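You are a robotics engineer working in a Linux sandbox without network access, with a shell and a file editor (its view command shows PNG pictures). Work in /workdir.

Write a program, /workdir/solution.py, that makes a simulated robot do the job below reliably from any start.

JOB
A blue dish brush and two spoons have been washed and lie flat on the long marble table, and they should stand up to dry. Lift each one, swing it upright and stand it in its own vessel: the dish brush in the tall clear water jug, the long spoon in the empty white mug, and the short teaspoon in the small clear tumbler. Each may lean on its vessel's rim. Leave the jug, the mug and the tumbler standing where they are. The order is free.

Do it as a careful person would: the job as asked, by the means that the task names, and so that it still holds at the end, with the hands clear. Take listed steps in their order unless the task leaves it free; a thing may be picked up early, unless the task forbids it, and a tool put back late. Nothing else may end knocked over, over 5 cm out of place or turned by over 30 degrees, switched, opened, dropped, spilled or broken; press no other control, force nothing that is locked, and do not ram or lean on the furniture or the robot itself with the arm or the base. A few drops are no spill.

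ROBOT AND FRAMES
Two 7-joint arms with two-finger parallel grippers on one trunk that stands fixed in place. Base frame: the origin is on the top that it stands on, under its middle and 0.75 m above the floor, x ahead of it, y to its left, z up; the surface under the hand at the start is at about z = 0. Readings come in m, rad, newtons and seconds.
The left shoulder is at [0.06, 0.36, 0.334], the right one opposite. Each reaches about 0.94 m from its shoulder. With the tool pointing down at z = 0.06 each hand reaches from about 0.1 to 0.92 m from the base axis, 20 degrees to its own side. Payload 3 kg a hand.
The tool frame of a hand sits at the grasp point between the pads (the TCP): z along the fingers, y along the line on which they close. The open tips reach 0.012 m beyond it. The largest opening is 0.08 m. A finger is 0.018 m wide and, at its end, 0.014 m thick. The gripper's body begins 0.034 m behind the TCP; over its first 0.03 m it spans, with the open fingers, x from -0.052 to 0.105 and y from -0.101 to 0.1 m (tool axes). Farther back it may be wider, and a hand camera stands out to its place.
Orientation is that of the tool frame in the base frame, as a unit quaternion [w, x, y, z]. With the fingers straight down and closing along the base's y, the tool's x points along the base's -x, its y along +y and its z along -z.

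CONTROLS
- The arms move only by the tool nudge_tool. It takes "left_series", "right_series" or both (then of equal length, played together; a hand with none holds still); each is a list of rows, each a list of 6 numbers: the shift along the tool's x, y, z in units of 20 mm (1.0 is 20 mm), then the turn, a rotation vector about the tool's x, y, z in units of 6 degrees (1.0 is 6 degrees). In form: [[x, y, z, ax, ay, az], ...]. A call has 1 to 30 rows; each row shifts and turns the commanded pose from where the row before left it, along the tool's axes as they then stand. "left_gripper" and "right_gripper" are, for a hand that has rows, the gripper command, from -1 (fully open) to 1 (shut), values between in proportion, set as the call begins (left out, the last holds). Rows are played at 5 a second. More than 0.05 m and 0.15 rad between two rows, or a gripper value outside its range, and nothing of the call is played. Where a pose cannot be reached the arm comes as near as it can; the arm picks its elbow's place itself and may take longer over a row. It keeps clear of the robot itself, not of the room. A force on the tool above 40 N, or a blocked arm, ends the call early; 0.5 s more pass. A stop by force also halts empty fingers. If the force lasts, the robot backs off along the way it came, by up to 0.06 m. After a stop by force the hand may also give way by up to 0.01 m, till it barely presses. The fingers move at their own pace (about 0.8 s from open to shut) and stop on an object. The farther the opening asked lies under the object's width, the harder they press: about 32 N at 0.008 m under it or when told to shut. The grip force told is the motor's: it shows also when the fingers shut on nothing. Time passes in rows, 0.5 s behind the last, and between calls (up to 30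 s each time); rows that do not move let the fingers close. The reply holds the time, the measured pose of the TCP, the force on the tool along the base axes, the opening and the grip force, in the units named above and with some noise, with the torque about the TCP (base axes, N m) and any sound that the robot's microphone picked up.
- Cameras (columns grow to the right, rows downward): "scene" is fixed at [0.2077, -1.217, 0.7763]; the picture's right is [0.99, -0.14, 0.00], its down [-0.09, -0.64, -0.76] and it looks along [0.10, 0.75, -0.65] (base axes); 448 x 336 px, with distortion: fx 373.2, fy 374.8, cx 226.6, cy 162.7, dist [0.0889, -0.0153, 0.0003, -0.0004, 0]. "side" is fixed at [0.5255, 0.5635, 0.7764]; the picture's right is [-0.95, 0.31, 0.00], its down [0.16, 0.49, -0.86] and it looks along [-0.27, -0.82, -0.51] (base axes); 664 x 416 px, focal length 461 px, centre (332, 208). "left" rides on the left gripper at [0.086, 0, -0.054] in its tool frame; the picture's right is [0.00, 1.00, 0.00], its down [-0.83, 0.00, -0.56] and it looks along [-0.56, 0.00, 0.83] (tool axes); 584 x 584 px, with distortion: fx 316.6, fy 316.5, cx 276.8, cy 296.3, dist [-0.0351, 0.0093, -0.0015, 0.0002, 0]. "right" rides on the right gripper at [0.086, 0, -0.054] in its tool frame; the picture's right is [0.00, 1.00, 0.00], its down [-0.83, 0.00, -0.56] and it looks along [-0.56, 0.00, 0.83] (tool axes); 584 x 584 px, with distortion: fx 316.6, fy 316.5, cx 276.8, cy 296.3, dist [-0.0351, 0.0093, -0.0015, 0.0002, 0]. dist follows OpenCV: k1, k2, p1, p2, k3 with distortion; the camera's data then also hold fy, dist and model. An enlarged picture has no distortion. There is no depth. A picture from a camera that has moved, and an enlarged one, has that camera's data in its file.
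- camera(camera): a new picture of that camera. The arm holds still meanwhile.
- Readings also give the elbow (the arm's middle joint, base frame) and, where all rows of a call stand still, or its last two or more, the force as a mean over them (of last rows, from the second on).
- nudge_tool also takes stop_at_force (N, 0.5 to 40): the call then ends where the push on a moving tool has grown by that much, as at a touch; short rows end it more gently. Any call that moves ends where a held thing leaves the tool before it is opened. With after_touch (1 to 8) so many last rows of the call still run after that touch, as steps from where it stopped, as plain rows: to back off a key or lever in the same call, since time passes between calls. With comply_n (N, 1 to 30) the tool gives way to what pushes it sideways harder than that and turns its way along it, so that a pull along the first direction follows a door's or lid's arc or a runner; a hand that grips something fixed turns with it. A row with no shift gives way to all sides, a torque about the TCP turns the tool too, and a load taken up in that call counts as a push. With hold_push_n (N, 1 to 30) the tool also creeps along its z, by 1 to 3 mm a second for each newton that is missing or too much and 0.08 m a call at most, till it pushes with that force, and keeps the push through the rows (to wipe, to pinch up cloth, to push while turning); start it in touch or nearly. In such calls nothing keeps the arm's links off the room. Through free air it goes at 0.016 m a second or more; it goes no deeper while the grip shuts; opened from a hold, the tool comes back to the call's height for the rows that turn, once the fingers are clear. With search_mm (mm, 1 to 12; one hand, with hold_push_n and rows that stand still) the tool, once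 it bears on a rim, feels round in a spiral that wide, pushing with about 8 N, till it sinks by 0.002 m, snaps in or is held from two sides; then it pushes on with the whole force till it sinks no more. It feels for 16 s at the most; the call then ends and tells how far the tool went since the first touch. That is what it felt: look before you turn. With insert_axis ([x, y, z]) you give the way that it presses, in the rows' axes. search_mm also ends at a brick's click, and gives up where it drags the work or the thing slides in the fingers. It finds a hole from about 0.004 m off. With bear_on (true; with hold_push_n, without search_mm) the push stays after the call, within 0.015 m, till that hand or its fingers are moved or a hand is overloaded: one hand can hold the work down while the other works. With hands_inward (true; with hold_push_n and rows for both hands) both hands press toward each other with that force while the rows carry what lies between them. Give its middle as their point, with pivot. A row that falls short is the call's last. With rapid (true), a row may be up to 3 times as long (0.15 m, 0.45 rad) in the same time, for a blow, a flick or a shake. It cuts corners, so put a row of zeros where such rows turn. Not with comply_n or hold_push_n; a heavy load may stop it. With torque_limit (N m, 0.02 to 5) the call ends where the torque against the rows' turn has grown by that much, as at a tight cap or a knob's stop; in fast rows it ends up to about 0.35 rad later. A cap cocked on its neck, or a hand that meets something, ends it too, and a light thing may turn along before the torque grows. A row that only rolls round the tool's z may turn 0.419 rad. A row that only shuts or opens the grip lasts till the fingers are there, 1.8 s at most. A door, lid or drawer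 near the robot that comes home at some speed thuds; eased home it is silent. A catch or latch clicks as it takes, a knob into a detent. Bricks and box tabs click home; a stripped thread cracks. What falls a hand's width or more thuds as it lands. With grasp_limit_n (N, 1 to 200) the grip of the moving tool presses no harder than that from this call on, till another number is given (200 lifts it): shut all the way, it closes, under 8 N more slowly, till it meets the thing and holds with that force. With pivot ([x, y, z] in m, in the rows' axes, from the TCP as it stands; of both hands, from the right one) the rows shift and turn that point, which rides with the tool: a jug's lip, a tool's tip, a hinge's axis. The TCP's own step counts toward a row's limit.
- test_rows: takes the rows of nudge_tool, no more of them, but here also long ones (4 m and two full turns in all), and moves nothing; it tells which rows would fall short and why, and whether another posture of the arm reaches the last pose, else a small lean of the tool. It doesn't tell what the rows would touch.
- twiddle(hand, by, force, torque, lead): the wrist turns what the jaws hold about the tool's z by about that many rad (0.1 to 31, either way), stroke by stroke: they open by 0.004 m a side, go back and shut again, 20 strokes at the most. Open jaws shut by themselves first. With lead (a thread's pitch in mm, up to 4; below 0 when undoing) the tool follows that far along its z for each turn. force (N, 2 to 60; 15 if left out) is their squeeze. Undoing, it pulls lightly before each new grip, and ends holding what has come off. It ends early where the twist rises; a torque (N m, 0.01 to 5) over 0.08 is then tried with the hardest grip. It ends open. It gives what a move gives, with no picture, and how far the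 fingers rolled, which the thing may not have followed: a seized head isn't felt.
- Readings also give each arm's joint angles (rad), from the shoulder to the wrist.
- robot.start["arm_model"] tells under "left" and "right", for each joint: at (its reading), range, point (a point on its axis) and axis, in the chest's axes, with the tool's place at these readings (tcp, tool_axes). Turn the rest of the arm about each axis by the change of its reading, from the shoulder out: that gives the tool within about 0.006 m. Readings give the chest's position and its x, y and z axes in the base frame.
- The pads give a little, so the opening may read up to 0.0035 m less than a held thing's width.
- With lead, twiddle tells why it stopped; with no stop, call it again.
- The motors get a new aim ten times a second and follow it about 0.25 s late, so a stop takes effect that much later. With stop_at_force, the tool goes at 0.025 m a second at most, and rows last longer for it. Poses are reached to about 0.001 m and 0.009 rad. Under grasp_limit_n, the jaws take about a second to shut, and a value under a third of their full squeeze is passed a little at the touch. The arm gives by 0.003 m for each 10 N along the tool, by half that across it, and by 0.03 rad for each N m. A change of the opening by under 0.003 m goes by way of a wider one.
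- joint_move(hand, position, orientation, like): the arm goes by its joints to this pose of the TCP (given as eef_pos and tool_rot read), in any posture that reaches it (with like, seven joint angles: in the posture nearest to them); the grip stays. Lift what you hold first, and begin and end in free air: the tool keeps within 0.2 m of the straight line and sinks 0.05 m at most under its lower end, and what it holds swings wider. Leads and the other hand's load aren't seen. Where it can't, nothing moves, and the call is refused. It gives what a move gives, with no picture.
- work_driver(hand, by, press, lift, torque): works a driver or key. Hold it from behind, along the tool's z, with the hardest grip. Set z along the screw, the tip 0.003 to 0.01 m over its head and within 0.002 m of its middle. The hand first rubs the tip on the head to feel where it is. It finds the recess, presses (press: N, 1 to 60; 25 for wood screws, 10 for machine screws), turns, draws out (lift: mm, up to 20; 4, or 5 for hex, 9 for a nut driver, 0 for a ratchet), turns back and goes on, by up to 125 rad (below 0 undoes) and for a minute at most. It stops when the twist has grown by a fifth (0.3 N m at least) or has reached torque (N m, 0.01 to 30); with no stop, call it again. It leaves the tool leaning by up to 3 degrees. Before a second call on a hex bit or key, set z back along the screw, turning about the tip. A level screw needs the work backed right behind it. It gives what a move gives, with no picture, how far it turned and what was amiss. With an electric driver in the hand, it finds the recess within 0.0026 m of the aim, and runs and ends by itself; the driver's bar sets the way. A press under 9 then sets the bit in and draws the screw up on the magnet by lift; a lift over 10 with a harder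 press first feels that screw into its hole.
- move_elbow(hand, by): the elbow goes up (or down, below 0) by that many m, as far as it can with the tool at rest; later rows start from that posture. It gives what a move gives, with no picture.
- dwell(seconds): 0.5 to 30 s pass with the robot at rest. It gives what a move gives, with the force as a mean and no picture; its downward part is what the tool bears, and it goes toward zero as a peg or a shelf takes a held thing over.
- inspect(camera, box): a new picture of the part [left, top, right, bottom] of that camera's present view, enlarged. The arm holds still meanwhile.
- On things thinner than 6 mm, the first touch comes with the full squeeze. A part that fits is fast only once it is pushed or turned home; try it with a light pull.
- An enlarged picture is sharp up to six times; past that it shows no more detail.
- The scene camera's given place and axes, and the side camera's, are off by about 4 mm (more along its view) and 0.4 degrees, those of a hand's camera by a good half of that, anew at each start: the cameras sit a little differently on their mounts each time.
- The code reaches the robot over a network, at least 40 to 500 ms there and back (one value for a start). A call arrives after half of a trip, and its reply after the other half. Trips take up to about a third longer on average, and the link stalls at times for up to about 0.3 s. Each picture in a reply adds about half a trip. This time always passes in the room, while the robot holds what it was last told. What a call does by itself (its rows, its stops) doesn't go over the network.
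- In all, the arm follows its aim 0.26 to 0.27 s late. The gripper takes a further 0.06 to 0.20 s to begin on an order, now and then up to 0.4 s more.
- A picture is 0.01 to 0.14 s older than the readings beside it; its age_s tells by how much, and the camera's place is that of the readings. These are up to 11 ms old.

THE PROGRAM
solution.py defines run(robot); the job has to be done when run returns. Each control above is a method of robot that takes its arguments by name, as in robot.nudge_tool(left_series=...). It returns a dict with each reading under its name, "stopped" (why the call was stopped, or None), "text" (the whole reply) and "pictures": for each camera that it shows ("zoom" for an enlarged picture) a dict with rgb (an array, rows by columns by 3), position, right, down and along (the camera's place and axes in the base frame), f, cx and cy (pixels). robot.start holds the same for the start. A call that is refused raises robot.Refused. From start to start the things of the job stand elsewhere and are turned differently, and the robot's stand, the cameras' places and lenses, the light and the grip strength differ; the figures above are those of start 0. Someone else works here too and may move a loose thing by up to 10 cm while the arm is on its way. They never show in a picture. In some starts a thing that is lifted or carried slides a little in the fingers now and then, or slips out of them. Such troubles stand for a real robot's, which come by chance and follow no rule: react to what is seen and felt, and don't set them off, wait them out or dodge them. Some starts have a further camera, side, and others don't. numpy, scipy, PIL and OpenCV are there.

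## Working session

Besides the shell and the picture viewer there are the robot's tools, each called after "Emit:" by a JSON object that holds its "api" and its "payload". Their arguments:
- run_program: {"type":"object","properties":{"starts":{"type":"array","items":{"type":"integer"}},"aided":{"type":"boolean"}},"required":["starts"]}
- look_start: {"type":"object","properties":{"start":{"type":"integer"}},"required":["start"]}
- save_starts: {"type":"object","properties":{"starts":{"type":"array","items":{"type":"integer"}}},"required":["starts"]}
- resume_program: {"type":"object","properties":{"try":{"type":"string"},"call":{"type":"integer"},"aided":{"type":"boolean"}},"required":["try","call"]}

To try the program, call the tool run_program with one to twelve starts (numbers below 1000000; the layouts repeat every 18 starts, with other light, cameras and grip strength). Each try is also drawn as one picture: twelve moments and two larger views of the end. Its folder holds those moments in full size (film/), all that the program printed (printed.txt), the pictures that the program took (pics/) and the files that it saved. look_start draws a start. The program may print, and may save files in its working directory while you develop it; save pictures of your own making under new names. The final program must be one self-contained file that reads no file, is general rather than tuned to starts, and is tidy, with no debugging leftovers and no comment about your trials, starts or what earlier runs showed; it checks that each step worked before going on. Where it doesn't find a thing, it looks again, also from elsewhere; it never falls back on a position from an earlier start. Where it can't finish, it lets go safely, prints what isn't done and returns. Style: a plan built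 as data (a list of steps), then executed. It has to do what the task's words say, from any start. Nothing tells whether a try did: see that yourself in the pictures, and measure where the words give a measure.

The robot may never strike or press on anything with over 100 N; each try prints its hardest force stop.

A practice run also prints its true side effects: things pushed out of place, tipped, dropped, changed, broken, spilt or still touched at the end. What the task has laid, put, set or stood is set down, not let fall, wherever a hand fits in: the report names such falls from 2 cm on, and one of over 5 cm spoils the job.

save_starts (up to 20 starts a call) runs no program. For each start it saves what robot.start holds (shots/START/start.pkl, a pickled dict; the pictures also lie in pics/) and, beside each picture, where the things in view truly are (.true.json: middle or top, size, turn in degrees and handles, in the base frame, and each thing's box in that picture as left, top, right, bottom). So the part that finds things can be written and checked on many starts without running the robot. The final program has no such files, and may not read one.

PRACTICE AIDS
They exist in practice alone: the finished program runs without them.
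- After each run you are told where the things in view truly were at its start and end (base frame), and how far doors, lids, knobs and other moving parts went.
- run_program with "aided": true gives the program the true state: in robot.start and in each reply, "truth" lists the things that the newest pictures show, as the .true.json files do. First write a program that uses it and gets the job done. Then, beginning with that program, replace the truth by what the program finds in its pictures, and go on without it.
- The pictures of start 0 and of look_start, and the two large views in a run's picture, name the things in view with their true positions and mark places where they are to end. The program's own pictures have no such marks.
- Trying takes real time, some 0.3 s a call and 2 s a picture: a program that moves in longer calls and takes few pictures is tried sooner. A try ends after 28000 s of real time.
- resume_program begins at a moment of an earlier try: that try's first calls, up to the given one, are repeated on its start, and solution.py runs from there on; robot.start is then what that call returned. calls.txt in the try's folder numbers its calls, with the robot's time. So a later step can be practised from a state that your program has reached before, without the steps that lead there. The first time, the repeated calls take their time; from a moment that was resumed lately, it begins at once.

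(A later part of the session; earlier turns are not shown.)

```bash
cd /workdir; cat src/things.py src/plan.py src/room.py src/sight.py src/dev.py src/eyes_truth.py src/main.py; cat build.sh; cat tl.py
```

```text
# ---------------------------------------------------------------- the things of the job
# A utensil's frame: x toward its bowl or head, z up as it lies, the origin on the table under its middle.
# spine: place along x, half width, height of the middle, half thickness. grips: distances from the handle's end, best first.
Utensil = namedtuple('Utensil', 'spine grips opening')
SPOON_SPINE = np.array([
    (-0.0945, 0.003, 0.003, 0.002), (-0.090, 0.0057, 0.003, 0.002), (-0.070, 0.0057, 0.003, 0.002), (-0.050, 0.0052, 0.005, 0.002),
    (-0.030, 0.0045, 0.009, 0.002), (0.000, 0.0035, 0.015, 0.002), (0.025, 0.0028, 0.017, 0.002), (0.032, 0.004, 0.015, 0.002),
    (0.037, 0.0105, 0.012, 0.004), (0.046, 0.0168, 0.009, 0.006), (0.062, 0.0197, 0.007, 0.007), (0.078, 0.0165, 0.009, 0.006),
    (0.089, 0.0100, 0.012, 0.003), (0.0945, 0.002, 0.014, 0.002)])
BRUSH_SPINE = np.array([
    (-0.124, 0.004, 0.007, 0.004), (-0.115, 0.011, 0.007, 0.007), (-0.080, 0.012, 0.009, 0.008), (-0.045, 0.011, 0.014, 0.008),
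    (0.000, 0.009, 0.024, 0.007), (0.025, 0.008, 0.029, 0.006), (0.050, 0.009, 0.033, 0.006), (0.075, 0.011, 0.033, 0.006),
    (0.084, 0.019, 0.020, 0.019), (0.099, 0.025, 0.020, 0.019), (0.114, 0.019, 0.020, 0.019), (0.124, 0.005, 0.015, 0.012)])
UTENSILS = {'dish brush': Utensil(BRUSH_SPINE, (0.025, 0.018), 0.046),
            'spoon': Utensil(SPOON_SPINE, (0.036, 0.022), 0.034),
            'teaspoon': Utensil(SPOON_SPINE * 0.74, (0.028, 0.017), 0.03)}
# Heights of the rim and the floor, radii of the opening and the body, the handle's reach from the axis.
Vessel = namedtuple('Vessel', 'top floor inner outer handle')
VESSELS = {'water jug': Vessel(0.21, 0.008, 0.047, 0.061, 0.115), 'mug': Vessel(0.095, 0.01, 0.036, 0.04, 0.078),
           'tumbler': Vessel(0.092, 0.014, 0.036, 0.04, 0.0)}
Spot = namedtuple('Spot', 'centre yaw')


def length_of(name):
    return np.ptp(UTENSILS[name].spine[:, 0])


def section(name, back):
    """A utensil's middle line, half width and half thickness at this distance from its handle's end."""
    spine = UTENSILS[name].spine
    along = spine[0, 0] + np.asarray(back)
    wide, high, thick = (np.interp(along, spine[:, 0], spine[:, k]) for k in (1, 2, 3))
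    return np.stack([along, 0 * along, high], -1), wide, thick


def sections(name, count):
    return section(name, np.linspace(0, length_of(name), count))


def solids_of(name, spot):
    if name in VESSELS:
        vessel = VESSELS[name]
        wall = block(spot.centre, vessel.top, vessel.outer, hole=vessel.inner)
        if spot.yaw is None or not vessel.handle:
            return [wall, block(spot.centre, 0.9 * vessel.top, max(vessel.handle, vessel.outer))]
        reach = (vessel.handle - 0.012) / 2
        return [wall, block(spot.centre, 0.85 * vessel.top, vessel.outer),
                block(spot.centre + reach * heading(spot.yaw), 0.9 * vessel.top, 0.012, (reach, 0), spot.yaw)]
    spine = UTENSILS[name].spine
    return [block(spot.centre, (spine[:, 2] + spine[:, 3]).max(), spine[:, 1].max(), (0.8 * spine[-1, 0], 0), spot.yaw)]


def stood_solid(name, vessel, centre):
    """What a utensil can take up in its vessel, whichever way it leans."""
    slant = np.hypot(vessel.top - vessel.floor, 1.5 * vessel.inner)
    return block(centre, vessel.floor + length_of(name), vessel.inner * (1.5 * length_of(name) / slant - 0.5))


# ---------------------------------------------------------------- grasps and placings
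# A pose is a rotation matrix and a position; a hold is the tool's pose in a utensil's frame.
# back: from the handle's end; tilt: of the fingers toward the bowl; side: 1 with the camera toward the bowl;
# skew and aside: the turn and the offset that the closing fingers take out.
Grasp = namedtuple('Grasp', 'cost back tilt side skew aside')
# How a utensil sits between the pads: the pivot, in the tool's frame, lies this far back from the handle's end;
# pitch is its angle to the fingers, roll its turn about itself.
Seat = namedtuple('Seat', 'back pitch roll pivot')
Way = namedtuple('Way', 'cost first last poses index')
HOVER, OVER_RIM, SKIM = 0.05, 0.03, 0.005
OPENINGS = (0.034, 0.046, 0.062, 0.08)


def compose(first, second):
    return first[0] @ second[0], first[1] + first[0] @ second[1]


def inverse(pose):
    return pose[0].T, -pose[0].T @ pose[1]


def shifted(pose, by):
    return pose[0], pose[1] + by


def same_pose(first, second):
    return np.linalg.norm(first[1] - second[1]) + 0.04 * np.linalg.norm(first[0] - second[0]) < 0.008


def lying(spot):
    return turned(UP, spot.yaw), spot.centre


def grasp_hold(name, grasp):
    """The pads round the handle, or as low as the table lets them."""
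    sin, cos = np.sin(grasp.tilt), np.cos(grasp.tilt)
    rot = np.array([[grasp.side * cos, 0, sin], [0, -grasp.side, 0], [grasp.side * sin, 0, -cos]])
    point = section(name, grasp.back)[0]
    above = max(0.012 * cos + 0.009 * abs(sin) - point[2], 0.004)
    return compose((turned(UP, grasp.skew), point), (rot, np.array([0, grasp.aside, above])))


def settled(grasp):
    return grasp._replace(skew=0.0, aside=0.0)


def seat_of(name, grasp):
    rot, pos = inverse(grasp_hold(name, settled(grasp)))
    return Seat(grasp.back, grasp.side * (np.pi / 2 - grasp.tilt), np.pi * (grasp.side < 0), pos + rot @ section(name, grasp.back)[0])


def seat_hold(name, seat):
    sin, cos = np.sin(seat.pitch), np.cos(seat.pitch)
    rot = np.array([[sin, 0, cos], [0, -1, 0], [cos, 0, -sin]]) @ turned([1, 0, 0], seat.roll)
    return inverse((rot, seat.pivot - rot @ section(name, seat.back)[0]))


def balanced(name, back):
    return 0.35 < back / length_of(name) < 0.65


def load_of(name, seat):
    """Balls in the tool's frame that fill a held utensil, also if it should swing down between the pads."""
    points, wide, thick = sections(name, 10)
    holds = [seat_hold(name, seat._replace(pitch=share * seat.pitch)) for share in ([1] if balanced(name, seat.back) else [1, 0.5, 0])]
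    return np.vstack([np.c_[(points - pos) @ rot, np.max([wide, thick], 0, initial=0.006)] for rot, pos in holds])


def lift_height(name):
    return 0.7 * length_of(name) + 0.02


def lifting_grasps(name):
    """Slanting fingers near the handle's end, which leave the hand outside the vessel."""
    return sorted(Grasp(0.6 * rank + abs(45 - tilt) / 6 + abs(skew) / 10, back, np.radians(tilt), 1, np.radians(skew), 0.0)
                  for rank, back in enumerate(UTENSILS[name].grips) for tilt in (45, 50, 39) for skew in (0, -12, 12))


@cache
def shifting_grasps(name, opening):
    """Grasps anywhere on a utensil that need this opening, the plain ones cheapest."""
    length, grasps = length_of(name), []
    for share, tilt, side, skew, aside in product((0.04, 0.1, 0.2, 0.3, 0.4, 0.5, 0.6, 0.84, 0.93), (0, 10, 20, 33, 45, 50, 55, -10, -20),
                                                  (1, -1), range(-45, 46, 15), (0, -0.012, 0.012, -0.02, 0.02, -0.028, 0.028)):
        span = (2 * section(name, share * length)[1] + 0.018 * abs(np.sin(np.radians(skew)))) / np.cos(np.radians(skew))
        need = span + (2 * abs(aside) + 0.009 if aside else 0.02)
        if need <= opening and not any(need <= smaller < opening for smaller in OPENINGS):
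            cost = abs(tilt) / 40 + abs(skew) / 15 + 4 * abs(share - 0.47) + (share > 0.8) + 100 * abs(aside) + 2 * bool(aside)
            grasps.append(Grasp(cost, share * length, side * np.radians(tilt), side, np.radians(skew), aside))
    return grasps


def stack(paths):
    return (np.array([[pose[k] for pose in path] for path in paths]) for k in (0, 1))


def room_along(space, paths, margin):
    """For each path of tool poses, the least gap round the hand."""
    rot, pos = stack(paths)
    return space.hand_gap(rot.reshape(-1, 3, 3), pos.reshape(-1, 3), margin).reshape(len(paths), -1).min(1)


def clear_ways(space, paths, margin, costs, start=None, most=20):
    """The cheapest ways for the arm to take the tool along one of these paths, best first."""
    if not paths:
        return []
    (rot, pos), room = stack(paths), room_along(space, paths, margin)
    costs = costs + 100 * np.maximum(0.012 - room, 0)
    index = np.array([i for i in np.argsort(costs) if room[i] > 0][:300], int)
    if start is None:
        track, index = postures(space.arm, rot[index, 0], pos[index, 0], ROLLS).reshape(-1, 1, 7), np.repeat(index, 4 * len(ROLLS))
    else:
        track = np.tile(start, (len(index), 1, 1))
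    for k in range(1, pos.shape[1] + 1):
        keep = slack(track[:, -1]) > 0.1
        track, index = track[keep], index[keep]
        if k < pos.shape[1]:
            track = np.concatenate([track, follow(space.arm, track[:, -1], rot[index, k], pos[index, k])[:, None]], 1)
    strides = np.linalg.norm(np.diff(pos, axis=1), axis=-1) + 0.1 * np.linalg.norm(np.diff(rot, axis=1), axis=(-1, -2)) + 0.01
    strain = (np.abs(np.diff(track, axis=1)).max(-1) / strides[index]).max(1, initial=0)
    cost = costs[index] + 0.15 * strain + 3 * np.maximum(0.45 - slack(track).min(1), 0)
    cost += 0.4 * np.linalg.norm(track[:, 0] - (space.q if start is None else start), axis=1)
    for q in space.shunned:
        cost += 3 * np.exp(-np.linalg.norm(track[:, 0] - q, axis=1) / 0.25) + 2 * np.exp(-np.linalg.norm(track[:, 0] - q, axis=1) / 1.5)
    order, ways = np.array([i for i in np.argsort(cost) if strain[i] < 14], int), {}
    for _ in range(40):
        part, order = order[:80], order[80:]
        gap = np.full(len(part), np.inf)
        for k in range(pos.shape[1])[::-1]:
            gap[gap > 0] = np.minimum(gap[gap > 0], space.gap(track[part[gap > 0], k], margin))
        cost[part] += 50 * np.maximum(np.minimum(room[index[part]], 0.02) - gap, 0)
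        for i in sorted(part[gap > 0], key=lambda i: cost[i]):
            ways.setdefault(index[i], Way(cost[i], track[i, 0], track[i, -1], paths[index[i]], index[i]))
        order = order[~np.isin(index[order], list(ways))]
        if len(ways) >= most or not len(order):
            break
    return sorted(ways.values(), key=lambda way: way.cost)


def descents(space, name, spot, grasps, height):
    """The grasps for which the hand has room, each with a path from this height: straight down if it can be, else slanting."""
    poses = [compose(lying(spot), grasp_hold(name, grasp)) for grasp in grasps]
    roomy = sorted(np.flatnonzero(room_along(space, [[pose] for pose in poses], CLOSE) > 0), key=lambda i: grasps[i].cost)
    found = []
    for i in roomy[:200]:
        point, _, thick = section(name, grasps[i].back)
        drop, facing = (point[2] + thick + 0.002) * UP, np.arctan2(poses[i][0][1, 1], poses[i][0][0, 1])
        hovers = [HOVER * (UP + slant) for slant in (0 * UP, *heading(facing + np.arange(8) * np.pi / 4))]
        paths = [[shifted(poses[i], by) for by in (hover + (height - HOVER) * UP, hover + (height - HOVER) / 2 * UP, hover,
                                                   (hover + drop) / 2, drop, 0)] for hover in hovers]
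        room = np.minimum(room_along(space, paths, CLOSE), 0.012)
        found.append((grasps[i], paths[np.argmax(room + 0.002 * (np.arange(len(room)) == 0) * (room > 0))]))
    return found


def plumb_path(name, grasp, spot, height):
    """Straight down from this height to a grasp on a utensil that lies at this spot."""
    pose = compose(lying(spot), grasp_hold(name, settled(grasp)))
    return [shifted(pose, share * height * UP) for share in (1, 0.6, 0.3, 0)]


def skim_path(start, hold, spot):
    """From a grasp, low over the table to where the utensil lies at this spot, and up from there."""
    end = compose(lying(spot), hold)
    line = [shifted(compose(pose, hold), SKIM * UP) for pose in blend(compose(start, inverse(hold)), lying(spot), 8)]
    return [start, *line, end, shifted(end, 0.6 * HOVER * UP), shifted(end, 1.2 * HOVER * UP)]


def leanings(name, vessel, toward):
    """A utensil's poses on the middle of the vessel's floor, from upright to leaning that way close to the rim."""
    points, wide, thick = sections(name, 60)
    rot, tip = turned([0, 1, 0], np.pi / 2), vessel.floor * UP
    poses = [(rot, tip - rot @ [points[-1, 0], 0, (points[:, 2] + thick).max() / 2])]
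    skin = np.concatenate([points + np.c_[0 * wide, a * wide, b * thick] for a, b in ((1, 0), (-1, 0), (0, 1), (0, -1))])
    for angle in np.radians(np.arange(1, 22)):
        swing = turned(heading(toward + np.pi / 2), angle)
        pose = compose((swing, tip - swing @ tip), poses[0])
        places = skin @ pose[0].T + pose[1]
        if np.linalg.norm(places[places[:, 2] < vessel.top, :2], axis=1).max() > vessel.inner - 0.006:
            break
        poses.append(pose)
    return poses


def stances(name, vessel, centre, bounds):
    """Ways of standing a utensil so that its handle keeps off the walls: its poses going in and when left, with their costs."""
    for toward, cost in ((0, 0), (180, 0), (60, 1), (-60, 1), (120, 1), (-120, 1)):
        poses = leanings(name, vessel, np.radians(toward))
        for yaw in np.radians(np.arange(0, 360, 12)):
            upright, slanting, leaning = (compose((turned(UP, yaw), 0 * UP), poses[k]) for k in (0, len(poses) // 2, -1))
            end = centre + leaning[1] + leaning[0] @ section(name, 0)[0]
            if np.minimum(end - bounds[0], bounds[1] - end)[:2].min() > 0.05:
                yield from (((upright, leaning), cost), ((upright, slanting), cost + 0.7), ((slanting, slanting), cost + 1.4))


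def placing_path(hold, vessel, stance, centre):
    """From where the camera sees the rim to over it, down to the floor, over to the rim, and back off the handle."""
    going, leaning = (shifted(compose(pose, hold), centre) for pose in stance)
    rise, back = (vessel.top - vessel.floor + OVER_RIM) * UP, 0.06 * -leaning[0][:, 2] + 0.02 * UP
    nod = max(np.arctan2(-going[0][2, 0], -going[0][2, 2]) - np.radians(12), 0)
    peek = going[0] @ turned([0, 1, 0], nod), going[1] + rise
    return [peek, *(shifted(going, share * rise) for share in (1, 0.4, 0)), *(shifted(leaning, share * back) for share in (0, 0.5, 1))]


# ---------------------------------------------------------------- the table
class Table:
    """The table stands in a corner: one wall along its far side, the other beyond its left end."""
    HALF = np.array([0.38, 0.7])

    def __init__(self, centre):
        self.centre = np.array([centre[0], centre[1], 0.0])
        self.facing = 1.0 if centre[0] > 0 else -1.0
        corners = self.place(np.array([[-1.2, -1.2], self.HALF + [0.028, 0.15]]))
        self.bounds = corners.min(0), corners.max(0) + 0.95 * UP

    def place(self, local):
        """From the table's own axes, x toward the wall and y toward the corner, to the base frame."""
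        return self.centre + self.facing * np.pad(np.asarray(local, float), [(0, 0)] * (np.ndim(local) - 1) + [(0, 1)])

    def local(self, points):
        return self.facing * (np.asarray(points) - self.centre)[..., :2]

    def inset(self, points):
        return (self.HALF - np.abs(self.local(points))).min(-1)

    def cells(self, size):
        x, y = (np.arange(size / 2 - half, half, size) for half in self.HALF)
        return self.place(np.stack(np.meshgrid(x, y), -1).reshape(-1, 2))


# ---------------------------------------------------------------- pictures of the table
def pedestal(y):
    """Clouds of points whose outlines cover an arm's fixed foot."""
    plate = np.array([(x, side * half, z) for x, half in ((-0.154, 0.06), (-0.09, 0.095), (0.045, 0.095), (0.072, 0.05))
                      for side in (-1, 1) for z in (0, 0.02)])
    hump = np.array([(-0.15, side * 0.05, z) for side in (-1, 1) for z in (0.0, 0.07)])
    column = ring(0.062, 12)
    return [cloud + [0.06, y, 0] for cloud in (plate, np.vstack([hump, column, column + 0.14 * UP]), np.vstack([column, column + 0.26 * UP]))]


FIXTURES = pedestal(-0.36) + pedestal(0.36) + [np.vstack([ring(0.046, 14), ring(0.046, 14) + 0.04 * UP]),
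                                               np.vstack([ring(0.022, 8), ring(0.022, 8) + 0.09 * UP]),
                                               np.array([(x, y, z) for x in (-0.128, 0.08) for y in (-0.034, 0.034) for z in (0.07, 0.105)])]
BASES = np.array([(x, y, z, r) for y in (-0.36, 0.36) for x, z, r in ((0.06, 0.05, 0.07), (0.06, 0.14, 0.062), (-0.02, 0.05, 0.07))]
                 + [(*p, r) for a, b, r in MAST for p in np.linspace(a, b, int(np.linalg.norm(np.subtract(a, b)) / r / 1.2) + 1)])


class Sight(View):
    """A picture, in shades that do not depend on the light, with the parts that the robot hides."""

    def __init__(self, picture, camera, state):
        super().__init__(picture)
        self.shown = 1 - self.robot_outline(camera, state).astype(np.float32)
        smooth = np.log(cv2.GaussianBlur(self.rgb.astype(np.float32), (0, 0), 0.7) + 6)
        self.light = smooth.mean(-1)
        tint = cv2.GaussianBlur(smooth[..., :2] - smooth[..., 1:], (0, 0), 1.0)
        usable = tint[(self.light > np.median(self.light)) & (self.rgb.max(-1) < 250)]
        self.tint = tint - np.median(usable[usable.sum(1) < np.percentile(usable.sum(1), 45)], 0)

    def robot_outline(self, camera, state):
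        mask = np.zeros(self.rgb.shape[:2], np.uint8)
        clouds = list(FIXTURES)
        balls = [np.c_[np.linspace(*MAST[0][:2], 60), np.full(60, 0.021)]]
        for arm in OTHER:
            q, width = state[arm + '_joint angles'], state[arm + '_grip_width']
            parts = BALLS[BALLS[:, 0] < 6] if arm == camera else np.vstack([BALLS, finger_balls(width)])
            balls.append(np.c_[ball_places(arm, q, parts)[0], parts[:, 4] + 0.006])
            if arm == camera:
                mask[int(0.905 * len(mask)):] = 1
                rot, pos = self.axes @ CAMERA_AXES.T, self.eye - self.axes @ CAMERA_AXES.T @ CAMERA_PLACE
                for levels in (((0.013, 0, 0.016), (-0.013, 0, 0.018)), ((-0.012, 0.006, 0.018), (-0.036, 0.012, 0.032))):
                    clouds += [pos + np.array([(x, side * (width / 2 + y), z) for z, *ys in levels for y in ys for x in (-0.011, 0.011)]) @ rot.T
                               for side in (-1, 1)]
        balls, (rows, columns) = np.vstack(balls), mask.shape
        rays = unit(self.rays(grid_of((1.5, 1.5), (columns, rows), 4)[..., :2]))
        far = np.linalg.norm(balls[:, :3] - self.eye, axis=1)
        off = np.arccos(np.clip(rays @ unit(balls[:, :3] - self.eye).T, -1, 1)) - np.arcsin(np.minimum(balls[:, 3] / far, 1))
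        mask[cv2.resize(off.min(1).reshape(len(range(2, rows + 1, 4)), -1), (columns, rows)) < 0] = 1
        for cloud in clouds:
            ahead = cloud[(cloud - self.eye) @ self.axes[:, 2] > 0.01]
            if len(ahead) > 2:
                cv2.fillConvexPoly(mask, cv2.convexHull(self.project(ahead).round().astype(np.int32)), 1)
        return mask

    def sample(self, layer, points):
        """The values of a layer of this picture where these points appear; zero outside."""
        pixels = self.project(points).astype(np.float32)
        flat = np.pad(pixels.reshape(-1, 2), ((0, -(pixels.size // 2) % 1024), (0, 0))).reshape(-1, 1024, 2)
        values = cv2.remap(layer, flat, None, cv2.INTER_LINEAR)
        return values.reshape(-1, *layer.shape[2:])[:pixels.size // 2].reshape(pixels.shape[:-1] + layer.shape[2:])


def grid_of(low, high, step, height=0.0):
    x, y = np.meshgrid(np.arange(low[0], high[0], step), np.arange(low[1], high[1], step))
    return np.stack([x, y, np.full_like(x, height)], -1)


def find_table(sights):
    """Lays the table's outline where the pictures show most marble inside it and least round it."""
    step = 0.01
    cells = grid_of((-0.9, -1.5), (0.9, 1.5), step)
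    votes, weights = 0, 0.3
    for sight in sights:
        marble = np.clip((0.28 - np.linalg.norm(sight.tint, axis=-1)) / 0.08, -1, 1)
        weight = sight.sample(sight.shown, cells) * (sight.eye[2] / np.linalg.norm(cells - sight.eye, axis=-1)) ** 2
        votes, weights = votes + weight * sight.sample(marble, cells), weights + weight
    evidence = (votes / weights).astype(np.float32)
    size = np.round(2 * Table.HALF / step).astype(int)
    inside, around = (cv2.boxFilter(evidence, -1, tuple(size + rim), normalize=False, borderType=cv2.BORDER_CONSTANT) for rim in (1, 17))
    score = 2 * inside - around
    score[(np.abs(cells[..., :2]) > Table.HALF - [0.05, 0.4]).any(-1)] = -np.inf
    return Table(cells.reshape(-1, 3)[score.argmax()])


def find_boxes(sights, table):
    """Solids for the boxes: where every picture shows the orange of their lids at a lid's height."""
    step, top = 0.005, 0.09
    cells = grid_of(table.centre[:2] - Table.HALF, table.centre[:2] + Table.HALF, step, top)
    votes, weights = 0, 0.2
    for sight in sights:
        orange = ((sight.tint[..., 0] > 0.12) & (sight.tint[..., 1] > 0.3)).astype(np.float32)
        weight = sight.sample(sight.shown, cells) * ((sight.eye[2] - top) / np.linalg.norm(cells - sight.eye, axis=-1)) ** 3
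        votes, weights = votes + weight * sight.sample(orange, cells), weights + weight
    lids = cv2.morphologyEx((votes > 0.62 * weights).astype(np.uint8), cv2.MORPH_OPEN, np.ones((4, 4)))
    solids = []
    for outline in cv2.findContours(lids, cv2.RETR_EXTERNAL, cv2.CHAIN_APPROX_SIMPLE)[0]:
        centre, size, angle = cv2.minAreaRect(outline)
        if min(size) * step > 0.05:
            solids.append(block(cells[0, 0, :2] + step * np.array(centre), top + 0.004, 0, step * (np.array(size) + 1) / 2, np.radians(angle)))
    return solids


import time, json, pickle
np.set_printoptions(precision=3, suppress=True, linewidth=200)
LOG = {'t0': time.time(), 'n': 0, 'truth': {}}
def note(*a):
    a = [tuple(round(float(v), 3) for v in x) if type(x).__name__ == 'Grasp' else round(float(x), 4) if isinstance(x, float) else x for x in a]
    print('[%d %ds]' % (LOG['n'], time.time() - LOG['t0']), *a, flush=True, file=None if LOG.get('loud') else open('notes.txt', 'a'))
def remember(reply):
    seen = set()
    for t in reply.get('truth', []):
        k = t['name'] if t['name'] in UTENSILS or t['name'] in VESSELS else (t['name'], round(t['centre'][0], 1))
        LOG['truth'][k] = t
class spy:
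    def __init__(s, robot):
        s.r, s.start, s.Refused, s.f = robot, robot.start, robot.Refused, open('log.jsonl', 'w'); remember(s.start)
    def __getattr__(s, k):
        def call(**kw):
            try: r = getattr(s.r, k)(**kw)
            except s.Refused as e:
                note('REFUSED', k, e); s.f.write(json.dumps({'n': LOG['n'], 'call': k, 'kw': kw, 'refused': str(e)}) + '\n'); raise
            LOG['n'] += 1; remember(r)
            s.f.write(json.dumps({'n': LOG['n'], 'call': k, 'kw': kw, 'reply': {a: b for a, b in r.items() if a not in ('pictures',) and (a != 'text' or k == 'test_rows')}}, default=str) + '\n'); s.f.flush()
            if k == 'test_rows' and 'fall short' in r['text']: note('TEST', r['text'][:200])
            if r.get('stopped') and 'as much as was asked' not in r['stopped']: note('STOP', k, r['stopped'][:200])
            return r
        return call
class Eyes:
    def __init__(s, robot): s.robot = robot; s.all = []
    def sight(s, picture, camera, state):
        import inspect
        s.all.append(dict(n=LOG['n'], camera=camera, why=[f.function for f in inspect.stack()[1:5]], task=LOG.get('task'), picture={k: v for k, v in picture.items() if k != 'rgb'}, state={k: v for k, v in state.items() if k not in ('pictures', 'truth', 'text', 'arm_model')}, truth=dict(LOG['truth'])))
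        pickle.dump(s.all, open('sights.pkl', 'wb')); return Sight(picture, camera, state)
    def boxes(s, sights, table):
        note('boxes', [np.r_[table.local(b[:3]), b[4:]] for b in find_boxes(sights, table)].__len__())
        return [block(table.place([0.12, -0.02]), 0.095, 0, (0.116, 0.066), np.radians(-93)), block(table.place([0.295, 0.05]), 0.095, 0, (0.116, 0.066), np.radians(-88))]
    def find(s, name, sights=None, table=None):
        t = LOG['truth'][name]; a = np.radians(t['yaw'])
        return Spot(np.array(t['centre']) * [1, 1, 0] - heading(a) * {'water jug': 0.025, 'mug': 0.017}.get(name, 0), a)
    def refind(s, name, sight, old): return s.find(name)
    def seat(s, name, sight, pose, old):
        t = LOG['truth'][name]; R, p = pose; c = R.T @ (t['centre'] - p); h = R.T @ (t['handles'][0] - p)
        cz, hu, hz = {'spoon': (0.009, -0.026, 0.008), 'teaspoon': (0.007, -0.019, 0.007), 'dish brush': (0.02, -0.065, 0.013)}[name]
        def miss(x):
            H = inverse(seat_hold(name, Seat(x[0], x[1], 0, old.pivot + [x[2], 0, 0])))
            return np.r_[H[1] + H[0] @ [0, 0, cz] - c, H[1] + H[0] @ [hu, 0, hz] - h, 0.3 * x[2]]
        from scipy.optimize import least_squares
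        x = least_squares(miss, [old.back, old.pitch, 0]).x
        note('seat', name, 'back %.3f pitch %.1f x %.4f' % (x[0], np.degrees(x[1]), x[2]), 'y %.4f' % c[1], 'tilt', t['tilt'])
        return Seat(x[0], x[1], 0.0, old.pivot + [x[2], 0, 0])
PLAN = [(name, vessel, (Job.make_room, Job.lift, Job.bring, Job.lower, Job.release))
        for name, vessel in (('teaspoon', 'tumbler'), ('spoon', 'mug'), ('dish brush', 'water jug'))]


def run(robot):
    job = Job(spy(robot))
    job.survey()
    pending = [(*task, 5) for task in PLAN]
    while pending:
        name, vessel, steps, tries = pending.pop(0)
        try:
            for step in steps[2 * bool(job.held):]:
                note('--', step.__name__, name); LOG['task'] = name
                step(job, name, vessel)
        except Setback as setback:
            print('setback:', setback.args[0]); note('SETBACK', setback.args[0])
            job.recover(name, (*setback.args, None)[1])
            if job.held and tries % 2 == 0:
                job.put_down()
                job.search(name)
            if tries > 1:
                pending.insert(0 if job.held else len(pending), (name, vessel, steps, tries - 1))
            else:
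                print('NOT DONE', name)
#!/bin/bash
cd /workdir/src; for f in "$@"; do cat $f.py; done > ../solution.py
import pickle,json,glob,numpy as np
def truth(s):
    T={}
    for f in sorted(glob.glob(f'/workdir/shots/{s}/pics/*.true.json')):
        for t in json.load(open(f))['things']:
            k=t['name']
            if k in T and np.linalg.norm(np.array(T[k]['centre'])-t['centre'])>0.01: k=k+'2'
            T.setdefault(k,t)
    return T
def start(s): return pickle.load(open(f'/workdir/shots/{s}/start.pkl','rb'))
import cv2,os
np.set_printoptions(precision=3,suppress=True,linewidth=200)
def loadpic(f):
    f=f.replace('.png',''); d=json.load(open(f+'.json')); d['rgb']=cv2.imread(f+'.png')[...,::-1].copy(); return d
def src(*names):
    g={'cv2':cv2}
    exec('\n'.join(open(f'/workdir/src/{n}.py').read() for n in names),g); return g
def grid(ims,cols,w=None):
    w=w or ims[0].shape[1]
    ims=[cv2.resize(i,(w,i.shape[0]*w//i.shape[1]),interpolation=cv2.INTER_AREA if i.shape[1]>w else cv2.INTER_CUBIC) for i in ims]
    ims=[cv2.cvtColor(i,cv2.COLOR_GRAY2RGB) if i.ndim==2 else i for i in ims]
    h=max(i.shape[0] for i in ims); ims=[np.pad(i,((0,h-i.shape[0]),(0,0),(0,0))) for i in ims]
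    while len(ims)%cols: ims.append(ims[0]*0)
    return np.vstack([np.hstack(ims[i:i+cols]) for i in range(0,len(ims),cols)])
def show(im,f='/tmp/a.png'): cv2.imwrite(f,np.ascontiguousarray(im[...,::-1]))
```

```bash
cd /workdir; for s in 18 19 21 27; do echo == $s; cat runs/017_start$s/notes.txt | cut -c1-220; done; ls runs/017_start19
```

```text
== 18
[29 56s] boxes 3
[29 56s] -- make_room teaspoon
[29 73s] shift left teaspoon (0.28, 0.056, 0.0, 1.0, 0.0, 0.0) skim Spot(centre=array([ 0.207, -0.221,  0.   ]), yaw=np.float64(-1.2915436464758039)) 9.3013
[47 117s] width 0.006 -0.0001
[48 126s] SETBACK the left hand did not get through: fell short
== 19
[25 56s] boxes 4
[25 56s] -- make_room teaspoon
[25 59s] SETBACK there is no room to grip the teaspoon
[26 65s] -- make_room spoon
[26 65s] -- lift spoon
[26 65s] lift right spoon (1.2, 0.036, 0.785, 1.0, 0.209, 0.0) 4.0684
[34 83s] REFUSED joint_move it found no way there; nothing moved
[36 86s] REFUSED joint_move it found no way there; nothing moved
[38 87s] REFUSED joint_move it found no way there; nothing moved
[40 89s] REFUSED joint_move it found no way there; nothing moved
[42 91s] SETBACK the right arm does not keep to its way
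[43 93s] -- make_room dish brush
[43 104s] shift right dish brush (1.895, 0.149, -0.96, -1.0, 0.0, 0.0) skim Spot(centre=array([ 0.245, -0.619,  0.   ]), yaw=np.float64(-2.4609142453120048)) 8.5547
[57 136s] SETBACK the fingers came down on something beside the dish brush
[64 150s] -- make_room teaspoon
[64 152s] SETBACK there is no room to grip the teaspoon
[65 155s] -- make_room spoon
[65 155s] -- lift spoon
[65 155s] lift right spoon (1.2, 0.036, 0.785, 1.0, 0.209, 0.0) 4.6913
[82 187s] width 0.0107 0.0002
[83 191s] STOP nudge_tool stopped in row 12 (right hand): the held thing left the tool; the commanded pose is now the measured one
[83 191s] SETBACK the spoon slipped out of the fingers
[90 204s] -- make_room dish brush
[90 212s] shift right dish brush (1.495, 0.124, -0.96, -1.0, 0.0, 0.0) skim Spot(centre=array([ 0.144, -0.633,  0.   ]), yaw=np.float64(-2.897246558310587)) 8.2513
[102 238s] SETBACK the fingers came down on something beside the dish brush
[109 254s] -- make_room teaspoon
[109 256s] SETBACK there is no room to grip the teaspoon
[110 260s] -- make_room spoon
[110 261s] -- lift spoon
[110 261s] lift right spoon (0.0, 0.036, 0.785, 1.0, 0.0, 0.0) 3.2292
[123 293s] width 0.0103 0.0003
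[124 299s] STOP nudge_tool stopped in row 13 (right hand): the held thing left the tool; the commanded pose is now the measured one
[124 299s] SETBACK the spoon slipped out of the fingers
[131 313s] -- make_room dish brush
[131 322s] shift right dish brush (1.495, 0.124, -0.96, -1.0, 0.0, 0.0) skim Spot(centre=array([ 0.281, -0.654,  0.   ]), yaw=np.float64(-2.4609142453120048)) 8.5578
[143 352s] SETBACK the fingers came down on something beside the dish brush
[150 366s] -- make_room teaspoon
[150 368s] SETBACK there is no room to grip the teaspoon
[151 371s] -- make_room spoon
[151 372s] -- lift spoon
[151 372s] lift right spoon (1.0, 0.036, 0.681, 1.0, 0.0, 0.0) 4.9672
[166 408s] width 0.0107 0.0003
[168 417s] seat spoon back 0.038 pitch 43.6 x 0.0014 y 0.0001 tilt 7
[168 417s] -- bring spoon
[168 417s] place 2.5022 [ 1.167  0.749 -1.638  2.156  1.044  1.189 -1.581]
[175 441s] seat spoon back 0.038 pitch 36.6 x 0.0005 y -0.0008 tilt 63
[176 442s] -- lower spoon
[183 470s] floor -0.0035
[183 470s] -- release spoon
[188 482s] -- make_room dish brush
[188 495s] shift right dish brush (1.37, 0.124, -0.873, -1.0, 0.0, 0.0) skim Spot(centre=array([ 0.143, -0.724,  0.   ]), yaw=np.float64(-2.897246558310587)) 10.3663
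[211 554s] SETBACK the fingers came down on something beside the dish brush
[219 571s] -- make_room teaspoon
[219 574s] shift left teaspoon (8.895, 0.006, 0.96, 1.0, 0.262, -0.028) skim Spot(centre=array([ 0.054, -0.107,  0.   ]), yaw=np.float64(-3.07177948351002)) 20.2008
[238 622s] TEST left hand would fall short: row 4, 5 (row 4: the arm would meet the robot's body; short by 0.022 m and 0.0 rad; another posture of the arm reaches the last pose)
[238 622s] SETBACK the left hand cannot reach the teaspoon that way
[239 624s] -- make_room dish brush
[239 636s] shift right dish brush (0.37, 0.124, -0.175, -1.0, 0.0, 0.0) skim Spot(centre=array([ 0.142, -0.635,  0.   ]), yaw=np.float64(-2.897246558310587)) 10.493
[260 688s] width 0.0193 None
[264 705s] -- lift dish brush
[264 705s] lift right dish brush (0.0, 0.025, 0.785, 1.0, 0.0, 0.0) 3.4035
[279 734s] width 0.024 0.0003
[280 738s] STOP nudge_tool stopped in row 12 (right hand): the held thing left the tool; the commanded pose is now the measured one
[280 738s] SETBACK the dish brush slipped out of the fingers
== 21
[28 59s] boxes 4
[28 59s] -- make_room teaspoon
[28 77s] shift right teaspoon (1.53, 0.056, -0.175, -1.0, -0.262, 0.0) HIGH Spot(centre=array([ 0.015, -0.156,  0.   ]), yaw=np.float64(-0.17453292519943298)) 17.3705
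[45 118s] width 0.0022 0.0004
[53 145s] SETBACK the teaspoon is not where it was
[64 165s] -- make_room spoon
[64 175s] shift right spoon (0.37, 0.095, 0.175, -1.0, 0.0, 0.0) skim Spot(centre=array([0.128, 0.144, 0.   ]), yaw=np.float64(3.717551306747922)) 5.7341
[77 202s] width 0.0064 None
[78 209s] STOP nudge_tool stopped in row 21 (right hand): the held thing left the tool; the commanded pose is now the measured one
[78 209s] SETBACK the right hand did not get through: stopped in row 21 (right hand): the held thing left the tool; the commanded pose is now the measured one
[80 215s] -- make_room dish brush
[80 228s] shift left dish brush (0.28, 0.099, 0.0, 1.0, 0.0, 0.0) skim Spot(centre=array([ 0.462, -0.261,  0.   ]), yaw=np.float64(-0.9773843811168246)) 9.4773
[97 275s] width 0.0219 None
[101 293s] -- lift dish brush
[101 293s] lift right dish brush (0.0, 0.025, 0.785, 1.0, 0.0, 0.0) 1.8852
[120 333s] width 0.0237 0.0003
[122 345s] seat dish brush back 0.025 pitch 44.9 x -0.0000 y -0.0012 tilt 1
[122 345s] -- bring dish brush
[122 345s] place 2.5804 [ 0.988 -1.096 -0.69   2.339 -0.404  1.791 -1.758]
[127 362s] seat dish brush back 0.024 pitch 43.0 x -0.0004 y -0.0009 tilt 59
[128 364s] -- lower dish brush
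[134 401s] floor 0.0015
[134 401s] -- release dish brush
[139 415s] -- make_room teaspoon
[139 416s] -- lift teaspoon
[139 416s] lift right teaspoon (0.0, 0.028, 0.785, 1.0, 0.0, 0.0) 3.7607
[156 451s] width 0.0068 0.0003
[158 460s] seat teaspoon back 0.028 pitch 32.3 x -0.0009 y 0.0004 tilt 17
[158 460s] -- bring teaspoon
[158 460s] place 1.4749 [ 2.209 -0.838 -1.28   2.585 -0.705  1.017 -1.228]
[166 485s] STOP joint_move stopped (right hand): the held thing left the tool; the commanded pose is now the measured one
[166 485s] SETBACK stopped (right hand): the held thing left the tool; the commanded pose is now the measured one
== 27
[23 48s] boxes 3
[23 48s] -- make_room teaspoon
[23 52s] shift left teaspoon (4.215, 0.13, -0.96, -1.0, 0.0, 0.0) skim Spot(centre=array([-0.044,  0.595,  0.   ]), yaw=np.float64(0.4712388980384691)) 14.3249
[35 75s] SETBACK the fingers came down on something beside the teaspoon
[43 89s] -- make_room spoon
[43 89s] -- lift spoon
[43 89s] lift left spoon (1.2, 0.036, 0.785, 1.0, -0.209, 0.0) 4.3684
[55 109s] SETBACK the spoon is not where it was
[61 119s] -- make_room dish brush
[61 120s] -- lift dish brush
[61 120s] lift left dish brush (0.0, 0.025, 0.785, 1.0, 0.0, 0.0) 2.7044
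[74 141s] width 0.024 0.0003
[75 145s] STOP nudge_tool stopped in row 9 (left hand): the held thing left the tool; the commanded pose is now the measured one
[75 145s] SETBACK the dish brush slipped out of the fingers
[82 159s] -- make_room teaspoon
[82 162s] shift left teaspoon (4.215, 0.13, -0.96, -1.0, 0.0, 0.0) skim Spot(centre=array([-0.044,  0.595,  0.   ]), yaw=np.float64(0.4712388980384691)) 15.9655
[94 180s] width 0.0 0.0023
[94 180s] SETBACK the fingers shut beside the teaspoon
[102 192s] -- make_room spoon
[102 202s] shift left spoon (2.02, 0.113, -0.349, 1.0, 0.262, 0.0) HIGH Spot(centre=array([-0.037,  0.145,  0.   ]), yaw=np.float64(-0.17453292519943298)) 18.3156
[118 235s] width 0.0056 None
[119 240s] SETBACK no clear way for the left arm
[135 281s] -- make_room dish brush
[135 282s] -- lift dish brush
[135 282s] lift left dish brush (0.0, 0.025, 0.785, 1.0, 0.0, 0.0) 2.0365
[141 294s] SETBACK the left hand did not get through: fell short
[143 299s] -- make_room teaspoon
[143 301s] SETBACK there is no room to grip the teaspoon
[144 304s] -- make_room spoon
[144 305s] -- lift spoon
[144 305s] lift left spoon (0.0, 0.036, 0.785, 1.0, 0.0, 0.0) 3.0707
[157 329s] width 0.01 0.0001
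[159 338s] seat spoon back 0.036 pitch 47.4 x -0.0000 y 0.0033 tilt 88
[159 338s] -- bring spoon
[159 338s] place 4.0779 [ 2.274  1.14   1.574  1.79  -1.286  1.323  0.718]
[160 343s] SETBACK the spoon slipped out of the fingers
[166 353s] -- make_room dish brush
[166 354s] -- lift dish brush
[166 354s] lift left dish brush (0.0, 0.025, 0.785, 1.0, 0.0, 0.0) 3.8542
[186 395s] width 0.0241 0.0004
[188 406s] seat dish brush back 0.026 pitch 44.4 x 0.0006 y -0.0006 tilt 1
[188 406s] -- bring dish brush
[188 406s] place 3.7284 [-1.956  0.758 -1.146  1.031  0.519  1.571  0.895]
[193 424s] seat dish brush back 0.026 pitch 41.3 x 0.0006 y -0.0011 tilt 60
[194 425s] -- lower dish brush
[200 461s] floor 0.0012
[200 461s] -- release dish brush
[205 473s] -- make_room teaspoon
[205 475s] SETBACK there is no room to grip the teaspoon
[206 480s] -- make_room spoon
[206 492s] shift left spoon (0.53, 0.076, 0.175, -1.0, 0.0, 0.0) skim Spot(centre=array([-0.174,  0.049,  0.   ]), yaw=np.float64(-1.7104226669544431)) 10.4244
[221 526s] width 0.0076 None
[225 555s] -- lift spoon
[225 555s] lift left spoon (0.0, 0.036, 0.785, 1.0, 0.0, 0.0) 4.67
[243 588s] width 0.0097 0.0002
[245 601s] seat spoon back 0.036 pitch 45.6 x -0.0017 y 0.0040 tilt 87
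[245 601s] -- bring spoon
[245 601s] place 4.3862 [-1.738  1.019 -1.487  1.802  1.115  1.182 -0.343]
[254 628s] seat spoon back 0.035 pitch 43.5 x -0.0016 y 0.0040 tilt 97
[255 629s] -- lower spoon
[262 656s] floor -0.0032
[262 656s] -- release spoon
[267 667s] -- make_room teaspoon
[267 670s] SETBACK there is no room to grip the teaspoon
calls.txt
film
film.png
log.jsonl
notes.txt
pics
printed.txt
sights.pkl
solution.py
```

```bash
cd /workdir; cat > rl.py <<'E'
import json,sys,numpy as np
np.set_printoptions(precision=3,suppress=True,linewidth=220)
d,a,b=sys.argv[1],int(sys.argv[2]),int(sys.argv[3]); names=sys.argv[4:]
for l in open(f'runs/{d}/log.jsonl'):
    e=json.loads(l)
    if not a<=e['n']<=b: continue
    if 'refused' in e: print(e['n'],e['call'],'REFUSED',e['refused']); continue
    r=e['reply']; kw=e['kw']
    arm=kw.get('hand') or kw.get('camera') or ('left' if 'left_series' in kw else 'right')
    s=f"{e['n']} {e['call'][:6]} {arm[0]} "
    if arm+'_series' in kw: s+=f"rows {len(kw[arm+'_series'])} g {kw.get(arm+'_gripper')} f {kw.get('stop_at_force')} "
    if arm+'_eef_pos' in r: s+=f"t {r['time']} p {np.array(r[arm+'_eef_pos'])} w {r[arm+'_grip_width']} ff {r[arm+'_finger_force']} F {r[arm+'_force']} q {np.round(r[arm+'_joint angles'],2).tolist() if '-q' in names else ''}"
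    if r.get('stopped'): s+=' STOP '+r['stopped'][:70]
    for k in r:
        if 'sound' in k or 'heard' in k: s+=f' {k}={r[k]}'
    print(s)
    for t in r.get('truth',[]):
        if t['name'] in names: print('      ',t['name'],t['centre'],'yaw',t['yaw'],'tilt',t['tilt'],{k:v for k,v in t.items() if k not in('name','centre','yaw','tilt','handles','box','size')} or '')
E
python3 rl.py 017_start19 78 86 spoon; python3 rl.py 017_start19 122 127 spoon;  python3 rl.py 017_start19 278 283 'dish brush'; cat runs/017_start19/printed.txt | tail -20
```

```text
78 nudge_ r rows 11 g None f 4 t 144.9 p [ 0.141 -0.147  0.022] w 0.0344 ff 0.0 F [-0.1, 0.0, 0.9] q 
       spoon [0.085, -0.131, 0.009] yaw 163.0 tilt 0 {'foot_top_z': [0.0, 0.018]}
79 nudge_ r rows 1 g None f 3 t 146.1 p [ 0.141 -0.148  0.018] w 0.0344 ff 0.0 F [0.4, -0.2, -0.1] q 
       spoon [0.085, -0.131, 0.009] yaw 163.0 tilt 0 {'foot_top_z': [0.0, 0.018]}
80 nudge_ r rows 5 g None f 3 t 147.8 p [ 0.141 -0.147  0.015] w 0.0344 ff 0.0 F [0.9, -1.1, -0.3] q  STOP stopped in row 4 (right hand): the force on the tool changed by as muc
       spoon [0.085, -0.131, 0.009] yaw 163.0 tilt 0 {'foot_top_z': [0.0, 0.018]}
81 camera r 
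       spoon [0.085, -0.131, 0.009] yaw 163.0 tilt 0 {'foot_top_z': [0.0, 0.018]}
82 nudge_ r rows 3 g 1.0 f None t 150.4 p [ 0.141 -0.147  0.015] w 0.0107 ff 25.0 F [0.6, -0.1, 0.7] q 
       spoon [0.082, -0.143, 0.009] yaw 175.0 tilt 2 {'foot_top_z': [-0.001, 0.018]}
83 nudge_ r rows 13 g None f None t 153.6 p [ 0.141 -0.149  0.125] w 0.0002 ff 18.0 F [0.4, 0.6, 0.6] q  STOP stopped in row 12 (right hand): the held thing left the tool; the comm
       spoon [0.095, -0.144, 0.009] yaw 175.0 tilt 4 {'foot_top_z': [-0.001, 0.019]}
84 nudge_ r rows 3 g 0.1499999999999999 f None t 155.5 p [ 0.141 -0.149  0.125] w 0.0339 ff 0.1 F [0.1, -0.3, -0.8] q 
       spoon [0.095, -0.144, 0.009] yaw 175.0 tilt 4 {'foot_top_z': [-0.001, 0.019]}
85 joint_ r t 157.3 p [ 0.186 -0.119  0.216] w 0.0339 ff 0.1 F [-0.5, 0.5, -0.3] q 
       spoon [0.095, -0.144, 0.009] yaw 175.0 tilt 4 {'foot_top_z': [-0.001, 0.019]}
86 joint_ r t 158.8 p [ 0.242 -0.142  0.32 ] w 0.0339 ff 0.0 F [-0.5, -0.9, 1.0] q 
       spoon [0.095, -0.144, 0.009] yaw 175.0 tilt 4 {'foot_top_z': [-0.001, 0.019]}
122 camera r 
       spoon [0.095, -0.144, 0.009] yaw 175.0 tilt 4 {'foot_top_z': [-0.001, 0.019]}
123 nudge_ r rows 3 g 1.0 f None t 229.9 p [ 0.153 -0.15   0.015] w 0.0103 ff 24.9 F [-0.1, -0.1, -0.1] q 
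       spoon [0.095, -0.145, 0.009] yaw 175.0 tilt 4 {'foot_top_z': [-0.001, 0.019]}
124 nudge_ r rows 13 g None f None t 233.4 p [ 0.153 -0.15   0.155] w 0.0 ff 19.6 F [0.1, -0.4, 0.3] q  STOP stopped in row 13 (right hand): the held thing left the tool; the comm
       spoon [0.126, -0.139, 0.009] yaw 179.0 tilt 4 {'foot_top_z': [-0.001, 0.019]}
125 nudge_ r rows 3 g 0.1499999999999999 f None t 235.3 p [ 0.153 -0.149  0.155] w 0.034 ff 0.0 F [-0.1, 0.6, 0.7] q 
       spoon [0.126, -0.139, 0.009] yaw 179.0 tilt 4 {'foot_top_z': [-0.001, 0.019]}
126 joint_ r t 237.2 p [ 0.159 -0.126  0.245] w 0.034 ff 0.1 F [0.5, 0.2, -0.9] q 
       spoon [0.126, -0.139, 0.009] yaw 179.0 tilt 4 {'foot_top_z': [-0.001, 0.019]}
127 joint_ r t 238.8 p [ 0.172 -0.14   0.343] w 0.034 ff 0.0 F [0.0, 0.8, -0.6] q 
       spoon [0.126, -0.139, 0.009] yaw 179.0 tilt 4 {'foot_top_z': [-0.001, 0.019]}
278 camera r 
       dish brush [0.142, -0.635, 0.02] yaw -167.0 tilt 0 {'foot_top_z': [0.0, 0.039]}
279 nudge_ r rows 3 g 1.0 f None t 535.8 p [ 0.239 -0.613  0.015] w 0.024 ff 25.1 F [0.0, 0.7, 0.6] q 
       dish brush [0.142, -0.635, 0.02] yaw -167.0 tilt 1 {'foot_top_z': [0.0, 0.04]}
280 nudge_ r rows 16 g None f None t 539.0 p [ 0.238 -0.611  0.119] w 0.0 ff 19.7 F [0.0, 0.1, -0.7] q  STOP stopped in row 12 (right hand): the held thing left the tool; the comm
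       dish brush [0.147, -0.658, 0.02] yaw -173.0 tilt 0 {'foot_top_z': [0.0, 0.039]}
281 nudge_ r rows 3 g -0.1499999999999999 f None t 540.9 p [ 0.238 -0.611  0.119] w 0.0455 ff 0.0 F [-0.1, 0.3, 0.4] q 
       dish brush [0.147, -0.658, 0.02] yaw -173.0 tilt 0 {'foot_top_z': [0.0, 0.039]}
282 joint_ r t 543.0 p [ 0.288 -0.593  0.23 ] w 0.0455 ff 0.0 F [0.0, 0.0, -1.2] q 
       dish brush [0.147, -0.658, 0.02] yaw -173.0 tilt 0 {'foot_top_z': [0.0, 0.039]}
283 joint_ r t 544.7 p [ 0.279 -0.578  0.348] w 0.0455 ff 0.1 F [-0.6, -0.5, -0.7] q 
       dish brush [0.147, -0.658, 0.02] yaw -173.0 tilt 0 {'foot_top_z': [0.0, 0.039]}
setback: there is no room to grip the teaspoon
setback: the right arm does not keep to its way
setback: the fingers came down on something beside the dish brush
setback: there is no room to grip the teaspoon
setback: the spoon slipped out of the fingers
setback: the fingers came down on something beside the dish brush
setback: there is no room to grip the teaspoon
setback: the spoon slipped out of the fingers
setback: the fingers came down on something beside the dish brush
setback: there is no room to grip the teaspoon
setback: the fingers came down on something beside the dish brush
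setback: the left hand cannot reach the teaspoon that way
NOT DONE teaspoon
setback: the dish brush slipped out of the fingers
NOT DONE dish brush
```

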